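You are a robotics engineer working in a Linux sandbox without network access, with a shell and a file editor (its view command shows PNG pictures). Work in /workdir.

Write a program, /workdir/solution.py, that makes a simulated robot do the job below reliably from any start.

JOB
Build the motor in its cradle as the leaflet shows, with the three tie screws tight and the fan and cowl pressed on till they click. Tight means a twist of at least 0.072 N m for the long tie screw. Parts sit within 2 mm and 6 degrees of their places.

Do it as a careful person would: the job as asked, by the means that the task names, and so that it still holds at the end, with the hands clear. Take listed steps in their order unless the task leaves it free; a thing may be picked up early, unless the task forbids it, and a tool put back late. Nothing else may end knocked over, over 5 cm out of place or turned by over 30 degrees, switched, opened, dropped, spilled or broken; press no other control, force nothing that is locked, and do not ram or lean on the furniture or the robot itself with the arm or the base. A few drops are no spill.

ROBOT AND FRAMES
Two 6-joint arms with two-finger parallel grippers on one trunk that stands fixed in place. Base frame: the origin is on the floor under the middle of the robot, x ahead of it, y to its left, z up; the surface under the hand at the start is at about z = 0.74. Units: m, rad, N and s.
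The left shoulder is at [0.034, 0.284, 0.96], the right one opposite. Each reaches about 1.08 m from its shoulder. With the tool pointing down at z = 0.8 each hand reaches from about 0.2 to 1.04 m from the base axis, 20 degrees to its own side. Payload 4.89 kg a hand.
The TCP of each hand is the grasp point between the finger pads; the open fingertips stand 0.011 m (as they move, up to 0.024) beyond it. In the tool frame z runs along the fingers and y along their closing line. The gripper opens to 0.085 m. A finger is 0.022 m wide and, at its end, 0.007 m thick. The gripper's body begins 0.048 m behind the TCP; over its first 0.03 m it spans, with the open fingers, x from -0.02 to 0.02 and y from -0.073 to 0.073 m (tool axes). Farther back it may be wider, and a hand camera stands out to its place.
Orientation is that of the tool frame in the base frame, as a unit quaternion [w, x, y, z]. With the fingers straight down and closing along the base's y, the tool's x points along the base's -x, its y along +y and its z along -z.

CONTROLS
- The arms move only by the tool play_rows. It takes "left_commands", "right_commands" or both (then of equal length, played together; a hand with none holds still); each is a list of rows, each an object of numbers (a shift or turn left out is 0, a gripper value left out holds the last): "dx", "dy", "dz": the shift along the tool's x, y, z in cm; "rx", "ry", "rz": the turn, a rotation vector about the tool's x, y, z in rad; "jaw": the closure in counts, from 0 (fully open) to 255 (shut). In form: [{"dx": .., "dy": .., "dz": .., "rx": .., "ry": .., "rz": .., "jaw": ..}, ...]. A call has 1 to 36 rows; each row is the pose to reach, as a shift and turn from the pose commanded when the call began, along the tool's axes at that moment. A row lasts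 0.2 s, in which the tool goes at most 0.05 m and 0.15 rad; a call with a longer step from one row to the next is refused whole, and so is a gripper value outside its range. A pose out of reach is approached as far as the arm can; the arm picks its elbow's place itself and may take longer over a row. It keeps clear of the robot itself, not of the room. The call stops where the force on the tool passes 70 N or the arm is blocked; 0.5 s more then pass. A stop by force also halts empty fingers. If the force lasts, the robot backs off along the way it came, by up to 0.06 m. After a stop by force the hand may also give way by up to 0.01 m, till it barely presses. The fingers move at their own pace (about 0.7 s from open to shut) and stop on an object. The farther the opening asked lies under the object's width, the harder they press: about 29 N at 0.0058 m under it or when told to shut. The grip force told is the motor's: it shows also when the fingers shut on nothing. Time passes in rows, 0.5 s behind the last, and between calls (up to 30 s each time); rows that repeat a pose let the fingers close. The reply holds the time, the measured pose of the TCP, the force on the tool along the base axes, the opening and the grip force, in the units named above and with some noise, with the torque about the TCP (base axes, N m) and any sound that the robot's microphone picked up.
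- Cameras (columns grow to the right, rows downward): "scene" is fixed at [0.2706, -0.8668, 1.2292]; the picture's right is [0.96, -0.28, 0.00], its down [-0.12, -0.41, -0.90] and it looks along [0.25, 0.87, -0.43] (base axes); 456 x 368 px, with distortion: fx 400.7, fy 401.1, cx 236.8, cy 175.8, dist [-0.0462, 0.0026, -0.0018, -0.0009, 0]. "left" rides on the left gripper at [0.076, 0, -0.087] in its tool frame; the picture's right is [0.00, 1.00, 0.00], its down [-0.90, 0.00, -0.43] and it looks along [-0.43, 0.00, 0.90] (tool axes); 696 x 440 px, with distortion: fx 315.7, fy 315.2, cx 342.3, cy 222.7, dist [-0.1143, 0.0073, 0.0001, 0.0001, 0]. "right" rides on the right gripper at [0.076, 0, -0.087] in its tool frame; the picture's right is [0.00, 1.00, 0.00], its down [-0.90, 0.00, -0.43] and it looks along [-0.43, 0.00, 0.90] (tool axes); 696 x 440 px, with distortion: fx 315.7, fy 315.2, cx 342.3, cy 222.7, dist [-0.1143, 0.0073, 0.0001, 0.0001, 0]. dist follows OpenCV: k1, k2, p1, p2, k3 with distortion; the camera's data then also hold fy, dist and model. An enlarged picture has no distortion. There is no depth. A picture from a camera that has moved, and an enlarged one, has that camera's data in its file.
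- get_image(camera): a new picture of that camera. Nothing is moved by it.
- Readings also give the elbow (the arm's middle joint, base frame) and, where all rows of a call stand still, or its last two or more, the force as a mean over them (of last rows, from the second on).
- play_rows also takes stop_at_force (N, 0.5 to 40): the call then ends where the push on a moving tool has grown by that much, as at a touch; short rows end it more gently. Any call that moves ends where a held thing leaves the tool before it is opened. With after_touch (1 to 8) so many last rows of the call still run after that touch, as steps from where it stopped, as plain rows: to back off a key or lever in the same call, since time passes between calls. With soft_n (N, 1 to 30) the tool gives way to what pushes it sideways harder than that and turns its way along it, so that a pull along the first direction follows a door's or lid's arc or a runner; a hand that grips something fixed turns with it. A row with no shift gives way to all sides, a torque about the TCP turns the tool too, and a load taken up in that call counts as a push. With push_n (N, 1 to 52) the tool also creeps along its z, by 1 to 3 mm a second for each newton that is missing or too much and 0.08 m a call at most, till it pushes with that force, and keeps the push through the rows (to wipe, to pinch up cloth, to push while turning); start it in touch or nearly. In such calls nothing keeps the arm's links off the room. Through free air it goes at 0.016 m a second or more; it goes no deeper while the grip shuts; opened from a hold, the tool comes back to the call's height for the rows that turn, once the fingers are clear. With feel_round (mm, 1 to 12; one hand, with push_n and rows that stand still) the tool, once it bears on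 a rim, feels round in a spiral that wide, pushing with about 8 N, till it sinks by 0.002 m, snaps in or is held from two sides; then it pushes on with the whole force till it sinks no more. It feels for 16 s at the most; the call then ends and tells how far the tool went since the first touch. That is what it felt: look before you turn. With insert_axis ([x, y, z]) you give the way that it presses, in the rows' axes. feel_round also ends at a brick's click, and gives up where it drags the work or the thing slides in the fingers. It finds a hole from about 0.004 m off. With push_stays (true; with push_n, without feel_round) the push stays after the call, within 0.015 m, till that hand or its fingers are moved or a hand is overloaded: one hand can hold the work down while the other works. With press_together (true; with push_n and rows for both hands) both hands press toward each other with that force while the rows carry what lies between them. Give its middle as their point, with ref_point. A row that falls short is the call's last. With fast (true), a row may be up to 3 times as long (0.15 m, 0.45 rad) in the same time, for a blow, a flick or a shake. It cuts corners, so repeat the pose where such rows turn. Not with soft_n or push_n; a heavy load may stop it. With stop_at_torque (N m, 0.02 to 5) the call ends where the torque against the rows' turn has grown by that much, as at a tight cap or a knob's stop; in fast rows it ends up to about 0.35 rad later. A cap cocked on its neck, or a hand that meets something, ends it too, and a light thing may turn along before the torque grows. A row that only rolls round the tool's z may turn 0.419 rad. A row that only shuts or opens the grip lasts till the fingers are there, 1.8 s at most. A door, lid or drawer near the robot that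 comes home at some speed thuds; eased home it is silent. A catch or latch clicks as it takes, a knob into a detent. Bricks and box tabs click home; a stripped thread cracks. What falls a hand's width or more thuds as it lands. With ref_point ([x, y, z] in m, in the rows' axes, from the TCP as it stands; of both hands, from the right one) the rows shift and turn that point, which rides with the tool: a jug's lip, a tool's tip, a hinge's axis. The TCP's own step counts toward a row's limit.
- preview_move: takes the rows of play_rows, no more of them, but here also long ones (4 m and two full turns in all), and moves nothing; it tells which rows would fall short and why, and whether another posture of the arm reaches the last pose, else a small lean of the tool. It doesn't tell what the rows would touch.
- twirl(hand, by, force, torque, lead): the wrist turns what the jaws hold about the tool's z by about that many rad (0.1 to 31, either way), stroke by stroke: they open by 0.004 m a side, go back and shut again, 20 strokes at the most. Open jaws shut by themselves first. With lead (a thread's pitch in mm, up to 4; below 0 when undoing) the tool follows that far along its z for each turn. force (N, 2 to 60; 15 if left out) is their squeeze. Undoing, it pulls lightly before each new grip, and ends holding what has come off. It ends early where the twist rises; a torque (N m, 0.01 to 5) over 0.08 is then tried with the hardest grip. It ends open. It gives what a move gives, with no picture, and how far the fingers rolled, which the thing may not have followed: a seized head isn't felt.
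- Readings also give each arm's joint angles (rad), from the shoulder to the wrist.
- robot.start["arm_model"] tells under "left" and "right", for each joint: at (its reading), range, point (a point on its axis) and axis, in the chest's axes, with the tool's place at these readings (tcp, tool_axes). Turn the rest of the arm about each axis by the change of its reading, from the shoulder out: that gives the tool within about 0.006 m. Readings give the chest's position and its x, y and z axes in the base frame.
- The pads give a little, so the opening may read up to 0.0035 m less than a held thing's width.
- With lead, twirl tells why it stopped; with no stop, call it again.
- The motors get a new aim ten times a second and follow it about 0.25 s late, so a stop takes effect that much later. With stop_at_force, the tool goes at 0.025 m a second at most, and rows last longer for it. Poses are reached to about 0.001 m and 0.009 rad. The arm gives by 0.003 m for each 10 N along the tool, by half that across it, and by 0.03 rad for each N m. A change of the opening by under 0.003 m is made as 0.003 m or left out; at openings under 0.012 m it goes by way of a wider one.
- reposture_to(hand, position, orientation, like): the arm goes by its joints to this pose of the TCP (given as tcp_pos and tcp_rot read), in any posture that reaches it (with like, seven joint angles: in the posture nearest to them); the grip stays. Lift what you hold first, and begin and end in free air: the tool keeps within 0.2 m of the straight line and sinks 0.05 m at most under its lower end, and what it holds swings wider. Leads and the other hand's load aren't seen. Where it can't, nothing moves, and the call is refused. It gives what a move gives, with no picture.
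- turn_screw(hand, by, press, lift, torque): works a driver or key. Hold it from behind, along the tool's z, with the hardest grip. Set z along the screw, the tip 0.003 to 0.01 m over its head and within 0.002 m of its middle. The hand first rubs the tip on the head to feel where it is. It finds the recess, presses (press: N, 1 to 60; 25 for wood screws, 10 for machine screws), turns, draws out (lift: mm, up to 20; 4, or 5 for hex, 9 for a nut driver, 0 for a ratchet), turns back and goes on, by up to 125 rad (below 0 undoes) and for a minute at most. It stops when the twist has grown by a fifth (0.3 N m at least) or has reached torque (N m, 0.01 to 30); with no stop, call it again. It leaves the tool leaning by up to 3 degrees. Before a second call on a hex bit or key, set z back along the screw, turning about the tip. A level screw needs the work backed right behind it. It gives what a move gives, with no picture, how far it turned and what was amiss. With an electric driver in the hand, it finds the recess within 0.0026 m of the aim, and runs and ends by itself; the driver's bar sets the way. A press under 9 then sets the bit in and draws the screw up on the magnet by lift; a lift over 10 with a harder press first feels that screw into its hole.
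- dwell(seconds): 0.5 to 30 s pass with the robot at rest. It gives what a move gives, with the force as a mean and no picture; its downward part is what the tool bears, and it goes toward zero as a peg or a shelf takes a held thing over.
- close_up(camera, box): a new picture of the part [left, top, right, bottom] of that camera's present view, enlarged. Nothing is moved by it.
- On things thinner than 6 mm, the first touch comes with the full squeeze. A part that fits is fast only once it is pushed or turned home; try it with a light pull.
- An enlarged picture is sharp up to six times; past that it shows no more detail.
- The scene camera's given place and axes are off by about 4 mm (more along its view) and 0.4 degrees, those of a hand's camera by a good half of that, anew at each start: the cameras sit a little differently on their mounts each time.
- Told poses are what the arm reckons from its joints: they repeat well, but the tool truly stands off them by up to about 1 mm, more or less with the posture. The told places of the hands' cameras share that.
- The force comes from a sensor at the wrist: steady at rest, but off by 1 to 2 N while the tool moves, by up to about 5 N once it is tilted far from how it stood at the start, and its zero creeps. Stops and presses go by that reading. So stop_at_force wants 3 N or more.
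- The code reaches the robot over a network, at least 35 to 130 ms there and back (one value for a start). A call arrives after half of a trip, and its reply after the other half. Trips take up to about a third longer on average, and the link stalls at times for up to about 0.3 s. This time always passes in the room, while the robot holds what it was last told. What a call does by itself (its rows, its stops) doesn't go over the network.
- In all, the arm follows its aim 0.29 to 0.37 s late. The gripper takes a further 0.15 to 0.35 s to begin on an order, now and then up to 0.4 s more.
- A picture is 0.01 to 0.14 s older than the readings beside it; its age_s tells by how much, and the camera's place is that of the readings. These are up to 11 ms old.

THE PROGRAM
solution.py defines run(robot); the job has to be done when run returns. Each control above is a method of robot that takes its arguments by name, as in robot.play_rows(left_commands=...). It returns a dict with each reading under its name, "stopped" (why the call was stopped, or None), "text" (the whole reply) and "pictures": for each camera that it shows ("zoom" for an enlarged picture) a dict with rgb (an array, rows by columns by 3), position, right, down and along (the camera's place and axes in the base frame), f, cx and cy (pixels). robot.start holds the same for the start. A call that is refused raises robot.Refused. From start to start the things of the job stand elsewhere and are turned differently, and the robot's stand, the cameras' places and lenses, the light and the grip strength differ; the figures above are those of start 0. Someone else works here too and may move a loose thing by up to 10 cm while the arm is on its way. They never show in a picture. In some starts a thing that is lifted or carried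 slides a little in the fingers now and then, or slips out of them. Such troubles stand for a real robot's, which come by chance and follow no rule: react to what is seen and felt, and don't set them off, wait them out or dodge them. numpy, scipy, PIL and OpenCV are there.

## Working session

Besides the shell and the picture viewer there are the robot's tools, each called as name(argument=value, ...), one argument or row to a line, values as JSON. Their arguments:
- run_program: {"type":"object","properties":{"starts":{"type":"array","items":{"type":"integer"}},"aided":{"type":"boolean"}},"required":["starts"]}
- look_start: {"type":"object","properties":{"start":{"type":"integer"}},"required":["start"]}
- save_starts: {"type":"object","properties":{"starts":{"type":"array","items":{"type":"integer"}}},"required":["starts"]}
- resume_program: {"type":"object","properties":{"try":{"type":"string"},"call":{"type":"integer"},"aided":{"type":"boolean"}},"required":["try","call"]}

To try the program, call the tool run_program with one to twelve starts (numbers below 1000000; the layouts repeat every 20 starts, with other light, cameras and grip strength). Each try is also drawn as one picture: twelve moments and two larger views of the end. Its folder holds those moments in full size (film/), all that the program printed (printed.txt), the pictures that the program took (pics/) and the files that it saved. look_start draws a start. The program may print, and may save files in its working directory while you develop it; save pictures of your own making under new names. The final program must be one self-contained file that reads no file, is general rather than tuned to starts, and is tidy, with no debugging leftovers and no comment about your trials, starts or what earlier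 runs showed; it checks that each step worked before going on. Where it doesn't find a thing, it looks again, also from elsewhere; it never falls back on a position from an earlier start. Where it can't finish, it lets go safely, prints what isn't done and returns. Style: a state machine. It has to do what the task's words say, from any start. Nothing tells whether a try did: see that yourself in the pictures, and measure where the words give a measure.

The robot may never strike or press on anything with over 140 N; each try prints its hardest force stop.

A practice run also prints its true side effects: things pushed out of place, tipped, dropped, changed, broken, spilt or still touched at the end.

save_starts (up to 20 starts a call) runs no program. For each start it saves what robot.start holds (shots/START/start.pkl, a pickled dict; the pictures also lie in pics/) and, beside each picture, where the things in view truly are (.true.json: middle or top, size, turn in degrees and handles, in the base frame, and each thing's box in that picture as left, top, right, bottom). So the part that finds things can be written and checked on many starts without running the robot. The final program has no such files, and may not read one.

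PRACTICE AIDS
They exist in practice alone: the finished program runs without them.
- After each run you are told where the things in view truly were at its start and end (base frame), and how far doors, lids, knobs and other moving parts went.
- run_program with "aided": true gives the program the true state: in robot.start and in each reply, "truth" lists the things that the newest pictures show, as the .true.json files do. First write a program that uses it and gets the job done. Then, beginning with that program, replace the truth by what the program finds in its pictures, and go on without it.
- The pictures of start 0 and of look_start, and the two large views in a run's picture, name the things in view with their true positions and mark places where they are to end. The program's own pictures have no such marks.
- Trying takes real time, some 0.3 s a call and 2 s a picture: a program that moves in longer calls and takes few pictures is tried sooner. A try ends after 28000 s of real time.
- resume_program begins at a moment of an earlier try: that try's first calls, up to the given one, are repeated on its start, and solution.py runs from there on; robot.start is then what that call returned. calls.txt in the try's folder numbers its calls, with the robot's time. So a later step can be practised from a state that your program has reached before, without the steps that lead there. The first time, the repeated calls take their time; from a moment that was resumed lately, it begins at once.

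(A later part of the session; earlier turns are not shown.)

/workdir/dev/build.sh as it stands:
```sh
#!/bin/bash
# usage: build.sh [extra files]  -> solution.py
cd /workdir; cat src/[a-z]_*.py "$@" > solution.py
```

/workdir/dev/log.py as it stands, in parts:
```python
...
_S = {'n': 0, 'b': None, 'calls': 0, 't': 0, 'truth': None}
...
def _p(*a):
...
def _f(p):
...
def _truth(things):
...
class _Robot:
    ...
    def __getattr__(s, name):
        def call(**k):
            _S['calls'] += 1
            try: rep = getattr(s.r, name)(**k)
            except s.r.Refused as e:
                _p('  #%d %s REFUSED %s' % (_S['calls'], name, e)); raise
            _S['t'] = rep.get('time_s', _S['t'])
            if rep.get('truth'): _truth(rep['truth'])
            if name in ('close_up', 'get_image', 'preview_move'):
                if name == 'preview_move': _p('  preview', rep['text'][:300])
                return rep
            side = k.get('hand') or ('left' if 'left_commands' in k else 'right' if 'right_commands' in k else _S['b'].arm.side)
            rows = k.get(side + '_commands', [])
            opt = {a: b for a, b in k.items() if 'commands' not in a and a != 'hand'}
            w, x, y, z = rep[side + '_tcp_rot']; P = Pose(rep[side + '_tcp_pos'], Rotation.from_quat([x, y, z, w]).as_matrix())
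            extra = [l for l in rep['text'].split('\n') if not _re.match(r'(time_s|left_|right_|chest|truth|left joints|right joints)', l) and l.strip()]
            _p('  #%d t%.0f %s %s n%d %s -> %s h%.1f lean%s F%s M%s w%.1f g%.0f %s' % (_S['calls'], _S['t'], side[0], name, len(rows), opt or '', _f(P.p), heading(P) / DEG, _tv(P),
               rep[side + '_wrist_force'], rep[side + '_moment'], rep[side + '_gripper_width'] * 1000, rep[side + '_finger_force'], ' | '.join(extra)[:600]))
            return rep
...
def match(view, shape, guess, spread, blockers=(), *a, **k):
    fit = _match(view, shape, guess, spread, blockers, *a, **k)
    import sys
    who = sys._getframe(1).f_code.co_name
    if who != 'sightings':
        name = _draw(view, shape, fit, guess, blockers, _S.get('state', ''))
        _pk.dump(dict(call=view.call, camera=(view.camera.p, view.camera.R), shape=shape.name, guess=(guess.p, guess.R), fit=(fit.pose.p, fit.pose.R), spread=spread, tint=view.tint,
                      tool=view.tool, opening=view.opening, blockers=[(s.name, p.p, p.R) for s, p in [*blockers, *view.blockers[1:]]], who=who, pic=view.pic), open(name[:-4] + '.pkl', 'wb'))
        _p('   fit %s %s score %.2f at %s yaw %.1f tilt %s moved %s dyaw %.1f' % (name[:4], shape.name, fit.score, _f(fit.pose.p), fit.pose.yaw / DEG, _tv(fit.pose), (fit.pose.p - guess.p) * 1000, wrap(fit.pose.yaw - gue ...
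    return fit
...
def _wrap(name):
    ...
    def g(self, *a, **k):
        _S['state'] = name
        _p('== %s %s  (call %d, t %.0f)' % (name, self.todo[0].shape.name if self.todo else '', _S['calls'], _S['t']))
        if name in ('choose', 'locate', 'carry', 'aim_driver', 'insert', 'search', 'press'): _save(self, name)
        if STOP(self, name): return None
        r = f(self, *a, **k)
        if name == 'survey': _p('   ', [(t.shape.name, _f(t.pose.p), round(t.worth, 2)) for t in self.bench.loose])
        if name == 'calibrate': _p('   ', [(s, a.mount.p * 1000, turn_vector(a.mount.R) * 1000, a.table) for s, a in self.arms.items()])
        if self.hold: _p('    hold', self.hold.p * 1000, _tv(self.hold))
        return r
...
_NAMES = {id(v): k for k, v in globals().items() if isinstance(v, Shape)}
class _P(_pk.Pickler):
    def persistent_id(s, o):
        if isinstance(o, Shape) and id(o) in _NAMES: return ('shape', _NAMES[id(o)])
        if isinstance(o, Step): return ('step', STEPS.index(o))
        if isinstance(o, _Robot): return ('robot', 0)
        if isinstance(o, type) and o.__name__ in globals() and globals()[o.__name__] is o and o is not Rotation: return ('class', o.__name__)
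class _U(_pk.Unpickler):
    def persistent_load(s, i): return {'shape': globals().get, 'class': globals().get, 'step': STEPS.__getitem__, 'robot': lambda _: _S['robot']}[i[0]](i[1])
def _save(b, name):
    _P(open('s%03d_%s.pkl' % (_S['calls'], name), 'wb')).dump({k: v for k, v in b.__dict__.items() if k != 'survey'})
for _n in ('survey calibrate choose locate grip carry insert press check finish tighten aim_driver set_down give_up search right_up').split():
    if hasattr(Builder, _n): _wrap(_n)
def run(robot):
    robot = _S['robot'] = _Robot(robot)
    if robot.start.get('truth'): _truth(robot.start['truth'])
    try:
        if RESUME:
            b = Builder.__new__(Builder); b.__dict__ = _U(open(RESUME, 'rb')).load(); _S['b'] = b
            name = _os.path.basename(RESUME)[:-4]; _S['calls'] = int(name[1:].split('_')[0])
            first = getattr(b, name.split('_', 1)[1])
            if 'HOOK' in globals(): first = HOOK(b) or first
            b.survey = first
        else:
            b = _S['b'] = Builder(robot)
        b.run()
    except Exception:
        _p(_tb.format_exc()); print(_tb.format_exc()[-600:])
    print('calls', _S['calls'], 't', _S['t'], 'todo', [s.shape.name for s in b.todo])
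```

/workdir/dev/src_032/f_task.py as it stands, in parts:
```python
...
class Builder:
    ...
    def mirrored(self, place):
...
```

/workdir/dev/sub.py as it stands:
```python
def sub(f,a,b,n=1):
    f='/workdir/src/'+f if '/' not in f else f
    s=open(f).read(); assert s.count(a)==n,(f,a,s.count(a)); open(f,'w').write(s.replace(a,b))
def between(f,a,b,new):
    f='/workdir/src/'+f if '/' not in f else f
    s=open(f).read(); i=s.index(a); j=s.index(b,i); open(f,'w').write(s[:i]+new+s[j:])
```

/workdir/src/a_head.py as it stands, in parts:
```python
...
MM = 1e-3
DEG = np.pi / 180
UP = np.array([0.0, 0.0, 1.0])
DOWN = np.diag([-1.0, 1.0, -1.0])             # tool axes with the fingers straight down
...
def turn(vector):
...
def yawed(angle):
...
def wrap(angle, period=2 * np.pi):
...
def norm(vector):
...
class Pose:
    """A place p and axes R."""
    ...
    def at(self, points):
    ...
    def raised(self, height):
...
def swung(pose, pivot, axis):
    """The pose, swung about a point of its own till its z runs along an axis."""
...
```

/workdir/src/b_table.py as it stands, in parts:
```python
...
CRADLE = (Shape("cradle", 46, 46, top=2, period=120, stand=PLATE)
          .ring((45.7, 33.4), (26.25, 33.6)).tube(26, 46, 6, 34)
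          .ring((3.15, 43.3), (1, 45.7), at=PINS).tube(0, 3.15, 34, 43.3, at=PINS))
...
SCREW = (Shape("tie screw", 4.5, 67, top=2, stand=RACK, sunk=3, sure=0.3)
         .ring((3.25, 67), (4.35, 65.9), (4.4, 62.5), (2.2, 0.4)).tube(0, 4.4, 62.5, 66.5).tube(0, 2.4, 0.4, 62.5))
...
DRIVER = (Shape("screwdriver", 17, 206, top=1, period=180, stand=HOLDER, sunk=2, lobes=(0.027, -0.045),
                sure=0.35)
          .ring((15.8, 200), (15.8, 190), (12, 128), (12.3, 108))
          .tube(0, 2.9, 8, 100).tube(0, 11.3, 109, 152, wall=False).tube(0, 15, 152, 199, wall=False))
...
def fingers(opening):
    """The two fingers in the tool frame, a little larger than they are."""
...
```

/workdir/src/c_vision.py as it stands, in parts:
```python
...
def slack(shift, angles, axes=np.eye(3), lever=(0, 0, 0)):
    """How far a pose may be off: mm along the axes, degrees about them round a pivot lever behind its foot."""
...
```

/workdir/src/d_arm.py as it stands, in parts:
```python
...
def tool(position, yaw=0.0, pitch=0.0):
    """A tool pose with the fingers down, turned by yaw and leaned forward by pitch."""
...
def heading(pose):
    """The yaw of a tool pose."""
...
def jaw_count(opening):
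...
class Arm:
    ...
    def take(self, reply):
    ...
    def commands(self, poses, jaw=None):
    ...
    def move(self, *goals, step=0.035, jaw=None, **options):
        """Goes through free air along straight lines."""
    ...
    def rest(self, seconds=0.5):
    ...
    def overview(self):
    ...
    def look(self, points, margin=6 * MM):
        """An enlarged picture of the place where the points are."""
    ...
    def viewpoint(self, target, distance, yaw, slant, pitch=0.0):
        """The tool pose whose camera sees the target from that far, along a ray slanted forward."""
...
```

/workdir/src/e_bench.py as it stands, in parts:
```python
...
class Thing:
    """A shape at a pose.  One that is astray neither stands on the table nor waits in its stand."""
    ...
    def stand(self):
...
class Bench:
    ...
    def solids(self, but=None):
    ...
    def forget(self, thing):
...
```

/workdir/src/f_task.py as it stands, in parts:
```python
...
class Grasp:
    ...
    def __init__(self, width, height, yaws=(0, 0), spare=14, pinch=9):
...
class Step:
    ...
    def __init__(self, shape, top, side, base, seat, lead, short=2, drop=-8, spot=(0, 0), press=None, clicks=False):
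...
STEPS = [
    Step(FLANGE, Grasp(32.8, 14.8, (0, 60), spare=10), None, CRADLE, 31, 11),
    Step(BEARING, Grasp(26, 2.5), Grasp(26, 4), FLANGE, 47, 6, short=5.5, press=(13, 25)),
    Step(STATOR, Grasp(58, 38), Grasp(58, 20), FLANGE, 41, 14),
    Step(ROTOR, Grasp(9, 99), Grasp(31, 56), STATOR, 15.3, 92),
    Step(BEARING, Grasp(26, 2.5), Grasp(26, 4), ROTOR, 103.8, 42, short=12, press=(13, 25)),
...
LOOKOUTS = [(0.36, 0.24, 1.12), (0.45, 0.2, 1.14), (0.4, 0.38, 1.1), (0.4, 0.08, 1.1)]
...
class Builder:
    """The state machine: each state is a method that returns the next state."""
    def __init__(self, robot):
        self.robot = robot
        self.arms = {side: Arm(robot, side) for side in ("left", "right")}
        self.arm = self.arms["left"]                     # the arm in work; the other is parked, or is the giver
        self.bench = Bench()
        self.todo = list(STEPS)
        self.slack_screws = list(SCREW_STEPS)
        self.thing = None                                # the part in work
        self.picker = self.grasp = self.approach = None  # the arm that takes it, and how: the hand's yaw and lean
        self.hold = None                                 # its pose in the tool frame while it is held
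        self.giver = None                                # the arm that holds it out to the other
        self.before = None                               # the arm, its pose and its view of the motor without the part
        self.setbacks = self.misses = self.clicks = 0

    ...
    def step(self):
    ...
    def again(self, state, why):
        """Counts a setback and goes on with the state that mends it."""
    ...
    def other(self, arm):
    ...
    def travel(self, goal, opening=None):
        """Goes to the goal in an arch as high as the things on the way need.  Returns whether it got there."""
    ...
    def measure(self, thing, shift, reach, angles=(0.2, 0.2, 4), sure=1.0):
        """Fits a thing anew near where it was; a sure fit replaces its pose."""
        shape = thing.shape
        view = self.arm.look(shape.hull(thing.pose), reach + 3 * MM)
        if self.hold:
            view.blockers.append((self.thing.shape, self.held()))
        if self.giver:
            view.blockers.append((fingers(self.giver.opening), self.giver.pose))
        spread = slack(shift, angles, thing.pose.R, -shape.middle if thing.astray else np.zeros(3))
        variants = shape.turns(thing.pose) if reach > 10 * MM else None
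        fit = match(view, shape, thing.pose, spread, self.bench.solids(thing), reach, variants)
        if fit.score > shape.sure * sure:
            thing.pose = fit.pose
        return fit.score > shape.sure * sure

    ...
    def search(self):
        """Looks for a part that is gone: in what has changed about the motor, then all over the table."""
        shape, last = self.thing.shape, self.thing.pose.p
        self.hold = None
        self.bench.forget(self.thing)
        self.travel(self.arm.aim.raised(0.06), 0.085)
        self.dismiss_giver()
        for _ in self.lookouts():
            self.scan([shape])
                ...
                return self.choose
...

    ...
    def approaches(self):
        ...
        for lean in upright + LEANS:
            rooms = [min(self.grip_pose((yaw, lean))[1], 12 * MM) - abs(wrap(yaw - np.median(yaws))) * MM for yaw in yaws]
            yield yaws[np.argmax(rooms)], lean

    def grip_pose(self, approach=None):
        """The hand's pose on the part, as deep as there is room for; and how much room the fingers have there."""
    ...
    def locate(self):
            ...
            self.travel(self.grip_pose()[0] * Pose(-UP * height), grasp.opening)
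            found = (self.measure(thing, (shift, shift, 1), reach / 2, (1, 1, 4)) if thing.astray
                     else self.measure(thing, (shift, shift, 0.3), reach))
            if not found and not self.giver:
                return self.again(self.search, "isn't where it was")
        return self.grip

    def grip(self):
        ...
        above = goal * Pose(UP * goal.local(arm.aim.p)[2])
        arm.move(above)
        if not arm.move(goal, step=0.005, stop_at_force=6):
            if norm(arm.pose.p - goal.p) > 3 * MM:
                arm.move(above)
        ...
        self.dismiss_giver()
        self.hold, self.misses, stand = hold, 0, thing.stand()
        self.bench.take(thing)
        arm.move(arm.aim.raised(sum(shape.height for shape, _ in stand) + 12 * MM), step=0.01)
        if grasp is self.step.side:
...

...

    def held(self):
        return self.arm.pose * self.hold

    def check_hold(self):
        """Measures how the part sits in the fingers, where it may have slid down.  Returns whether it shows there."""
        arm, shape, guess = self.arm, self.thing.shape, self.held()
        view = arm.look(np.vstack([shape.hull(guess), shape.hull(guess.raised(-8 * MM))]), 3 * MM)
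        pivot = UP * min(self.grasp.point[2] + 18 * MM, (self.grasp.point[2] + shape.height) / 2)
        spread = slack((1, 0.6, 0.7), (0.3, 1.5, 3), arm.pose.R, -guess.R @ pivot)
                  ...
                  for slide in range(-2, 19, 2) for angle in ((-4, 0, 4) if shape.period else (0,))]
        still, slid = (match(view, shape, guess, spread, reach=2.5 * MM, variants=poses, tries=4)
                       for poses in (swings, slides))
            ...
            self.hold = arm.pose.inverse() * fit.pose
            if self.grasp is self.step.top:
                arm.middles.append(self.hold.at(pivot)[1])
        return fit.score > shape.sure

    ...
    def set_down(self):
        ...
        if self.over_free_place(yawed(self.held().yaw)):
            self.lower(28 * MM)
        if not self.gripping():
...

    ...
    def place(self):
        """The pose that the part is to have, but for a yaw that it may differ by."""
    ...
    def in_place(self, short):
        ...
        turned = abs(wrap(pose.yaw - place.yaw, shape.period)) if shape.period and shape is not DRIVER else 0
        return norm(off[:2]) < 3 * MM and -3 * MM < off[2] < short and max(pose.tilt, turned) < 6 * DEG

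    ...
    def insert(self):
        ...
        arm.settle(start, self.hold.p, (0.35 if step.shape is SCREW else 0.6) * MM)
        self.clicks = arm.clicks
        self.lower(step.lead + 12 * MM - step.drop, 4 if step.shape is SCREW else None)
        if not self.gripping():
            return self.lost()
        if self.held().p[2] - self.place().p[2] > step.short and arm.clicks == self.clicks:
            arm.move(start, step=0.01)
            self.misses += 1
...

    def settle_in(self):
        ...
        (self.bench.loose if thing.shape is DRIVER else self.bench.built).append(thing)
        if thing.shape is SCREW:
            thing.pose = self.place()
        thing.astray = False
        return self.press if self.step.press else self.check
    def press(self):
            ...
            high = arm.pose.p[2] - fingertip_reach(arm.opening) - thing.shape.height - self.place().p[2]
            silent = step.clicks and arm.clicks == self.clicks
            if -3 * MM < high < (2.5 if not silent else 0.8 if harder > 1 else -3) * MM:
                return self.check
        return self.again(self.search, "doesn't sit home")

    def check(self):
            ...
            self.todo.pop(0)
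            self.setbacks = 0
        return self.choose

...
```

```bash
cd /workdir/dev; python3 - <<'E'
from sub import *
F='f_task.py'
sub(F,'''        spread = slack(shift, angles, thing.pose.R, -shape.middle if thing.astray else np.zeros(3))
''','''        spread = slack(shift, angles, lever=-thing.pose.R @ shape.middle * thing.astray)
''')
sub(F,'''            found = (self.measure(thing, (shift, shift, 1), reach / 2, (1, 1, 4)) if thing.astray
                     else self.measure(thing, (shift, shift, 0.3), reach))
            if not found and not self.giver:
''','''            level, tilt = (1, 1) if thing.astray else (0.3, 0.2)
            if not self.measure(thing, (shift, shift, level), reach, (tilt, tilt, 4)) and not self.giver:
''')
sub(F,'''        if thing.shape is SCREW:
            thing.pose = self.place()
''','')
sub(F,'''        self.clicks = arm.clicks
        self.lower''','''        self.lower''')
sub(F,'and arm.clicks == self.clicks:\n            arm.move(start','and not self.clicked():\n            arm.move(start')
sub(F,'''            silent = step.clicks and arm.clicks == self.clicks
            if -3 * MM < high < (2.5 if not silent else 0.8 if harder > 1 else -3) * MM:
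                return self.check
''','''            if step.clicks and not self.clicked():
                home = harder > 1 and high < 0.8 * MM
            else:
                home = high < 1.8 * MM
            if home and high > -3 * MM:
                return self.check
''')
sub(F,'''    def held(self):''','''    def clicked(self):
        return self.step.clicks and any(arm.clicks for arm in self.arms.values())

    def held(self):''')
sub(F,'''        self.hold, self.misses, stand = hold, 0, thing.stand()
''','''        self.hold, self.misses, stand = hold, 0, thing.stand()
        arm.clicks = self.other(arm).clicks = 0
''')
sub(F,'self.setbacks = self.misses = self.clicks = 0','self.bad_yaws = []                               # those at which a grip of this part has failed\n        self.setbacks = self.misses = 0')
sub(F,'''            self.setbacks = 0
''','''            self.setbacks, self.bad_yaws = 0, []
''')
sub(F,'''            rooms = [min(self.grip_pose((yaw, lean))[1], 12 * MM) - abs(wrap(yaw - np.median(yaws))) * MM for yaw in yaws]
''','''            rooms = [min(self.grip_pose((yaw, lean))[1], 12 * MM) - abs(wrap(yaw - np.median(yaws))) * MM
                     - 15 * MM * sum(abs(wrap(yaw - bad, np.pi)) < 25 * DEG for bad in self.bad_yaws) for yaw in yaws]
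''')
sub(F,'''                arm.move(above)
                return self.again(self.offer''','''                arm.move(above)
                self.bad_yaws.append(heading(goal))
                return self.again(self.offer''')
sub(F,'''        self.travel(self.arm.aim.raised(0.06), 0.085)
''','''        self.arm.move(self.arm.aim.raised(0.06), step=0.02)
''')
sub(F,'return norm(off[:2]) < 3 * MM and','return norm(off[:2]) < 2.5 * MM + shape.height / 40 and')
between(F,'        pivot = UP * min(self.grasp','        still, slid','''        pivot = self.grasp.point + UP * min(18 * MM, (shape.height - self.grasp.point[2]) / 2) * from_top
        spread = slack((1, 0.6, 0.7), (0.3, 1.5, 3), arm.pose.R, -guess.R @ pivot)
        swings = [swung(guess, pivot, turn(arm.pose.R[:, 1] * angle * DEG) @ guess.R[:, 2])
                  for angle in ((-3, -1.5, 0, 1.5, 3) if shape is DRIVER else (0,))]
        slides = [Pose(pose.p + way * slide * MM, pose.R @ yawed(angle * DEG)) for pose in swings
                  for way in ([-UP] if from_top else [-UP, arm.pose.R[:, 2]]) for slide in range(-2, 19, 2)
                  for angle in ((-4, 0, 4) if shape.period else (0,))]
''')
sub(F,'''        arm, shape, guess = self.arm, self.thing.shape, self.held()
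''','''        arm, shape, guess, from_top = self.arm, self.thing.shape, self.held(), self.grasp is self.step.top
''')
sub(F,'''            if self.grasp is self.step.top:
                arm.middles''','''            if from_top:
                arm.middles''')
# dev log
L='/workdir/dev/log.py'
sub(L,"'survey calibrate choose locate grip carry insert press check finish tighten aim_driver set_down give_up search right_up'","'survey calibrate choose sight locate grip carry insert press check finish tighten aim_driver set_down give_up search present offer'")
sub(L,"    if who != 'sightings':","    if who == 'check_hold': _S['holds'] = _S.get('holds', 0) + 1\n    if who not in ('sightings', 'calibrated', 'hunt'):")
sub(L,"            if rep.get('truth'): _truth(rep['truth'])","            if rep.get('truth'): _truth(rep['truth']); _S['truth'] = rep['truth']")
sub(L,"if name in ('choose', 'locate', 'carry', 'aim_driver', 'insert', 'search', 'press'): _save(self, name)","if name in ('choose', 'aim_driver', 'search', 'present', 'carry'): _save(self, name)")
sub(L,"            b = _S['b'] = Builder(robot)\n","            b = _S['b'] = Builder(robot)\n            if 'SETUP' in globals(): SETUP(b)\n")
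sub(L,"class _P(_pk.Pickler):","START = int((_re.findall(r'start(\\d+)', _os.getcwd()) or [-1])[-1])\nclass _P(_pk.Pickler):")
sub(L,"        if isinstance(o, _Robot): return ('robot', 0)","        if isinstance(o, _Robot): return ('robot', 0)\n        if isinstance(o, Grasp): return ('grasp', [g for s in STEPS for g in (s.top, s.side)].index(o))")
sub(L,"'step': STEPS.__getitem__,","'step': STEPS.__getitem__, 'grasp': [g for s in STEPS for g in (s.top, s.side)].__getitem__,")
sub(L,"class _P(_pk.Pickler):","View.__getstate__ = lambda s: dict(pic=s.pic, camera=s.camera, tint=s.tint, opening=s.opening, tool=s.tool)\ndef _vset(s, d):\n    pic = dict(d['pic']); pic['rgb'] = cv2.imdecode(pic['rgb'], 1); s.__init__(pic, None, d['tint']); s.camera = d['camera']; s.opening = d['opening']; s.tool = d['tool']; s.blockers = [(fingers(s.opening), Pose(*s.tool))]\nView.__setstate__ = _vset\nclass _P(_pk.Pickler):")
E
grep -n "getcwd\|cwd" /workdir/runs/032_start0/printed.txt | head -2; cat > cfg_zoo.py <<'E'
RESUME = None
def STOP(b, name): return b.setbacks > 5
ZOO = {1001: 1, 1002: 2, 1003: 3, 1004: 4, 1005: 5, 1006: 6, 1007: 6}
def _raw(v): return dict(pic=v.pic, camera=(v.camera.p, v.camera.R), tint=v.tint, tool=v.tool, opening=v.opening)
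def drop_move(b, goal, share):
    """travels to the goal and opens the fingers after that share of the rows"""
    arm = b.arm; rec = []
    play = arm.play; arm.play = lambda poses, *a, **k: rec.extend(poses) or False
    b.travel(goal); del arm.play
    rows = arm.commands(rec[:36]); rr = rows[arm.side + '_commands']
    for r in rr[max(0, int(round(share * (len(rr) - 1))) - 2):]: r['jaw'] = round(jaw_count(min(b.grasp.width + 0.016, 0.085)))
    arm.take(b.robot.play_rows(**rows)); arm.aim = arm.pose if arm.stopped else rec[:36][-1]
def SETUP(b):
    _p('START', START, _os.getcwd())
    if START not in ZOO: return
    rng = np.random.default_rng(START); first = ZOO[START]; carry0, aim0 = b.carry, b.aim_driver
    def zoo():
        k = STEPS.index(b.step)
        if k < first: return carry0()
        base = b.step.base; shape = b.step.shape
        goal = b.arm.aim; head = np.array([*b.bench.topmost(CRADLE).pose.p[:2], b.arm.table + (b.step.seat + b.step.lead if shape is not DRIVER else 0.125) + 0.02])
        if b.step.spot.any(): head += b.step.spot
        goal = tool(head - DOWN @ b.hold.p)
        share = rng.uniform(0.72, 0.95) if k == first else rng.uniform(0.35, 1.0)
        drop_move(b, goal, share); b.hold = None; b.arm.rest(2.0)
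        arm, pose, before = b.before; b.arm.move(b.arm.aim.raised(0.06)); b.travel(pose, 0.085); wide = arm.overview()
        rec = dict(shape=shape.name, before=_raw(before), after=_raw(wide), table=arm.table, share=share, views=[], solids=[(s.name, p.p, p.R) for s, p in b.bench.solids()])
        def where():
            th = _S['truth']; th = th['things'] if isinstance(th, dict) else th
            c = [t for t in th if t['name'].split()[-1] == shape.name.split()[-1] and not any(o.shape is shape and norm(o.pose.at(shape.middle) - t['centre']) < 0.008 for o in b.bench.loose + b.bench.built + gone)]
            return c[0] if c else None
        t = where()
        if t is None:
            b.travel(arm.mirrored(LOOKOUTS[0])); rec['lookout'] = _raw(arm.overview()); t = where()
        _p('ZOO', shape.name, round(share, 2), t and (_f(t['centre']), t['yaw'], t['tilt']))
        if t:
            rec['truth'] = t; c = np.array(t['centre']); r = max(shape.height / 2, shape.radius) * 1.15 + 0.012
            gone.append(Thing(shape, Pose(c - shape.middle)))
            box = c + r * np.array([[1, 0, 0], [-1, 0, 0], [0, 1, 0], [0, -1, 0]])
            rec['views'].append(_raw(arm.look(box)))
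            if c[2] > 0.735 and abs(c[1]) < 0.55 and 0.25 < c[0] < 0.66:
                for yaw, slant in ((0, 15), (70 * np.sign(-arm.sign), 30)):
                    pose = arm.viewpoint(c, 0.2 + max(0, 0.86 - c[2]) + (0.08 if c[1] < -0.17 else 0), yaw * DEG, slant * DEG)
                    if b.travel(pose): rec['views'].append(_raw(arm.look(box)))
        _pk.dump(rec, open('zoo%02d.pkl' % k, 'wb'))
        b.todo.pop(0); b.setbacks = 0
        return b.choose
    gone = []
    b.carry = b.aim_driver = zoo
    sight0 = b.bench.topmost
    def topmost(shape):
        try: return sight0(shape)
        except IndexError: return Thing(shape, sight0(CRADLE).pose.raised([s for s in STEPS if s.shape is shape][0].seat))
    b.bench.topmost = topmost
    globals()['_save'] = lambda *a: None
    def search():
        b.hold = None; b.arm.move(b.arm.aim.raised(0.08)); b.bench.forget(b.thing); b.todo.pop(0); b.setbacks = 0; return b.choose
    b.search = search
E
cd /workdir; dev/build.sh dev/log.py dev/cfg_zoo.py; python3 -c "import solution" ; rm -f log.txt; grep -rn "workdir\|runs/" runs/032_start0/printed.txt | head -3
```

```text
(no output)
```

```bash
cd /workdir && wc -l src/*.py dev/*.py dev/*.sh && cat src/a_head.py src/b_shape.py
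```

```text
    98 src/a_head.py
   127 src/b_shape.py
    63 src/b_table.py
   307 src/c_vision.py
   146 src/d_arm.py
   115 src/e_bench.py
   583 src/f_task.py
    57 dev/base0.py
     2 dev/cfg.py
    31 dev/cfg_driver.py
    16 dev/cfg_side.py
    58 dev/cfg_zoo.py
   279 dev/f_task_old.py
    80 dev/geo.py
    29 dev/ik.py
   123 dev/log.py
    17 dev/mont.py
    23 dev/rect.py
    22 dev/sl.py
     6 dev/sub.py
     7 dev/t1.py
    14 dev/t10.py
     7 dev/t11.py
    15 dev/t12.py
    16 dev/t13.py
    11 dev/t14.py
    16 dev/t15.py
    26 dev/t2.py
    34 dev/t3.py
    18 dev/t4.py
    16 dev/t5.py
    13 dev/t6.py
     5 dev/t7.py
    23 dev/t8.py
    10 dev/t9.py
    22 dev/x1.py
     7 dev/x2.py
    13 dev/x3.py
    15 dev/x4.py
    21 dev/x5.py
     3 dev/build.sh
     3 dev/lg.sh
  2497 total
"""Builds the small motor in its cradle as the leaflet shows.

The hand cameras find every part by fitting its edges.  A state machine takes
the parts in the leaflet's order; each step looks again before it grips, checks
the part in the fingers, sets it by feel and checks the result in a picture.
"""
import re

import cv2
import numpy as np
from scipy.spatial.transform import Rotation

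MM = 1e-3
DEG = np.pi / 180
UP = np.array([0.0, 0.0, 1.0])
DOWN = np.diag([-1.0, 1.0, -1.0])             # tool axes with the fingers straight down
TABLE = 0.74                                  # the table's height as told; calibration refines it
FINEST = 7.5 / MM                             # pixels to the metre that a picture is enlarged to at most
WORK_AREA = np.array([[0.15, -0.6], [0.76, 0.6]])


# ------------------------------------------------------------------ geometry

def turn(vector):
    return Rotation.from_rotvec(vector).as_matrix()


def turn_vector(matrix):
    return Rotation.from_matrix(matrix).as_rotvec()


def yawed(angle):
    return turn(UP * angle)


def wrap(angle, period=2 * np.pi):
    return (angle + period / 2) % period - period / 2


def unit(vector):
    return vector / np.maximum(np.linalg.norm(vector, axis=-1, keepdims=True), 1e-12)


def norm(vector):
    return float(np.linalg.norm(vector))


class Pose:
    """A place p and axes R."""

    def __init__(self, p=(0, 0, 0), R=None):
        self.p = np.array(p, float)
        self.R = np.eye(3) if R is None else np.array(R, float)

    def __mul__(self, other):
        return Pose(self.at(other.p), self.R @ other.R)

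    def inverse(self):
        return Pose(-self.R.T @ self.p, self.R.T)

    def at(self, points):
        return np.asarray(points, float) @ self.R.T + self.p

    def local(self, points):
        return (np.asarray(points, float) - self.p) @ self.R

    def moved(self, shift):
        return Pose(self.p + shift, self.R)

    def raised(self, height):
        return self.moved(UP * height)

    @property
    def yaw(self):
        return float(np.arctan2(self.R[1, 0], self.R[0, 0]))

    @property
    def tilt(self):
        return float(np.arccos(np.clip(self.R[2, 2], -1, 1)))


def swing(start, end):
    """The shortest turn from one direction to another."""
    axis = np.cross(start, end)
    return turn(unit(axis) * np.arctan2(norm(axis), start @ end))


def swung(pose, pivot, axis):
    """The pose, swung about a point of its own till its z runs along an axis."""
    axes = swing(pose.R[:, 2], axis) @ pose.R
    return Pose(pose.at(pivot) - axes @ pivot, axes)


def arch(heights):
    """The lowest curve over the heights that bends only downward."""
    places = np.arange(len(heights))
    return np.max([np.interp(places, [a, b], heights[[a, b]], 0, 0) for a in places for b in places[a:]], axis=0)


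# -------------------------------------------------------------------- shapes

class Shape:
    """The edges and solids of a thing, given in mm about its axis, z up from its foot.

    Its first top rings show from above.  It looks the same after a turn by period degrees (0: by any turn).
    It waits on the table, or in a stand: a shape whose own foot is sunk below the thing's.
    With lobes, its rings swell by these shares twice and four times a turn.
    A fit of it can be trusted from the score sure on.  A reversible one is the same upside down.
    """

    def __init__(self, name, radius=0, height=0, top=0, period=0, stand=None, sunk=0, lobes=(0, 0), sure=0.4,
                 reversible=False):
        self.sure, self.reversible = sure, reversible
        self.name, self.radius, self.height, self.lobes = name, radius * MM, height * MM, lobes
        self.top, self.period, self.stand, self.sunk = top, period * DEG, stand, sunk * MM
        self.middle = UP * self.height / 2
        self.rings, self.lines, self.walls, self.tubes, self.boxes = [], [], [], [], []

    @staticmethod
    def spots(at):
        """The axis itself, or the places (distance, first angle, count) evenly round it."""
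        if at is None:
            return [(0.0, 0.0)]
        distance, first, count = at
        angles = first * DEG + np.arange(count) * 2 * np.pi / count
        return list(zip(distance * np.cos(angles), distance * np.sin(angles)))

    def ring(self, *radius_heights, at=None, arc=(0, 360)):
        for radius, z in radius_heights:
            for x, y in self.spots(at):
                phase = np.arctan2(y, x)
                self.rings.append((x * MM, y * MM, radius * MM, z * MM, phase + arc[0] * DEG, phase + arc[1] * DEG))
        return self

    def line(self, *corners, count=1):
        """A chain of straight edges, repeated count times round the axis."""
        for k in range(count):
            chain = np.array(corners, float) * MM @ yawed(2 * np.pi * k / count).T
            self.lines += zip(chain[:-1], chain[1:])
        return self

    def tube(self, inner, outer, foot, top, at=None, wall=True):
        """A solid that hides what is behind it; with wall, its contour is an edge."""
        for x, y in self.spots(at):
            self.tubes.append(np.array([x, y, inner, outer, foot, top]) * MM)
            if wall:
                self.wall((outer, foot), (outer, top), at=(np.hypot(x, y), np.arctan2(y, x) / DEG, 1))
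        return self

    def wall(self, lower, upper, at=None):
        for x, y in self.spots(at):
            self.walls.append(np.array([x, y, *lower, *upper]) * MM)
        return self

    def box(self, low, high, count=1):
        for k in range(count):
            self.boxes.append((np.array(low) * MM, np.array(high) * MM, yawed(2 * np.pi * k / count)))
        return self

    def hull(self, pose):
        """Points that span the thing at a pose."""
        return pose.at([[x, y, z] for x, y in self.spots((self.radius, 0, 12))
                        for z in np.linspace(0, self.height, 2 + int(self.height / 0.03))])

    def turns(self, pose):
        """The pose with every yaw that needs a try of its own."""
        count = max(1, round(self.period / (3 * DEG)))
        return [Pose(pose.p, pose.R @ yawed(self.period * (k - count // 2) / count)) for k in range(count)]

    def rim(self, angles):
        swell = 1 + self.lobes[0] * np.cos(2 * angles) + self.lobes[1] * np.cos(4 * angles)
        return np.column_stack([swell * np.cos(angles), swell * np.sin(angles), 0 * angles])

    def edges(self, eye, spacing):
        """Points along all edges as seen from eye, their directions and their edges' numbers."""
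        points, tangents = [], []
        for x, y, radius, z, first, last in self.rings:
            count = int((last - first) * max(radius / spacing, 2.6))
            angles = first + (np.arange(count) + 0.5) / count * (last - first)
            rim = self.rim(angles)
            points.append(radius * rim + [x, y, z])
            tangents.append(unit(self.rim(angles + 1e-3) - rim))
        lines = list(self.lines)
        for x, y, r0, z0, r1, z1 in self.walls:
            away = np.hypot(eye[0] - x, eye[1] - y)
            graze = (r0 + (eye[2] - z0) * (r1 - r0) / (z1 - z0)) / max(away, 1e-6)
            for side in (-1, 1) if abs(graze) < 0.8 else ():
                angle = np.arctan2(eye[1] - y, eye[0] - x) + side * np.arccos(graze)
                cos, sin = np.cos(angle), np.sin(angle)
                lines.append((np.array([x + r0 * cos, y + r0 * sin, z0]), np.array([x + r1 * cos, y + r1 * sin, z1])))
        for start, end in lines:
            seen = norm(np.cross(end - start, unit(start - eye)))
            count = max(1, int(seen / spacing))
            points.append(start + np.outer((np.arange(count) + 0.5) / count, end - start))
            tangents.append(np.tile(unit(end - start), (count, 1)))
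        tags = np.repeat(np.arange(len(points)), [len(p) for p in points])
        return np.vstack(points), np.vstack(tangents), tags

    def hides(self, points, eye, skin=0.35 * MM):
        """Which points have one of the solids between themselves and the eye."""
        ray = unit(eye - points) + 1e-9
        flat = np.sum(ray[:, :2] ** 2, 1)
        hidden = np.zeros(len(points), bool)

        def within(offset, radius):
            middle = -np.sum(offset * ray[:, :2], 1) / flat
            half = np.sqrt(np.maximum(middle ** 2 - (np.sum(offset ** 2, 1) - radius ** 2) / flat, 0))
            return middle - half, middle + half

        for x, y, inner, outer, foot, top in self.tubes:
            low, high = (foot + skin - points[:, 2]) / ray[:, 2], (top - skin - points[:, 2]) / ray[:, 2]
            enter, leave = within(points[:, :2] - [x, y], outer - skin)
            enter = np.maximum(np.maximum(enter, np.minimum(low, high)), 0)
            leave = np.minimum(leave, np.maximum(low, high))
            depth = np.maximum(leave - enter, 0)
            if inner:
                first, last = within(points[:, :2] - [x, y], inner + skin)
                depth -= np.maximum(np.minimum(leave, last) - np.maximum(enter, first), 0)
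            hidden |= depth > skin
        for low, high, axes in self.boxes:
            start, way = points @ axes, ray @ axes + 1e-9
            a, b = (low + skin - start) / way, (high - skin - start) / way
            hidden |= np.maximum(a, b).min(1) - np.maximum(np.minimum(a, b).max(1), 0) > skin
        return hidden
```

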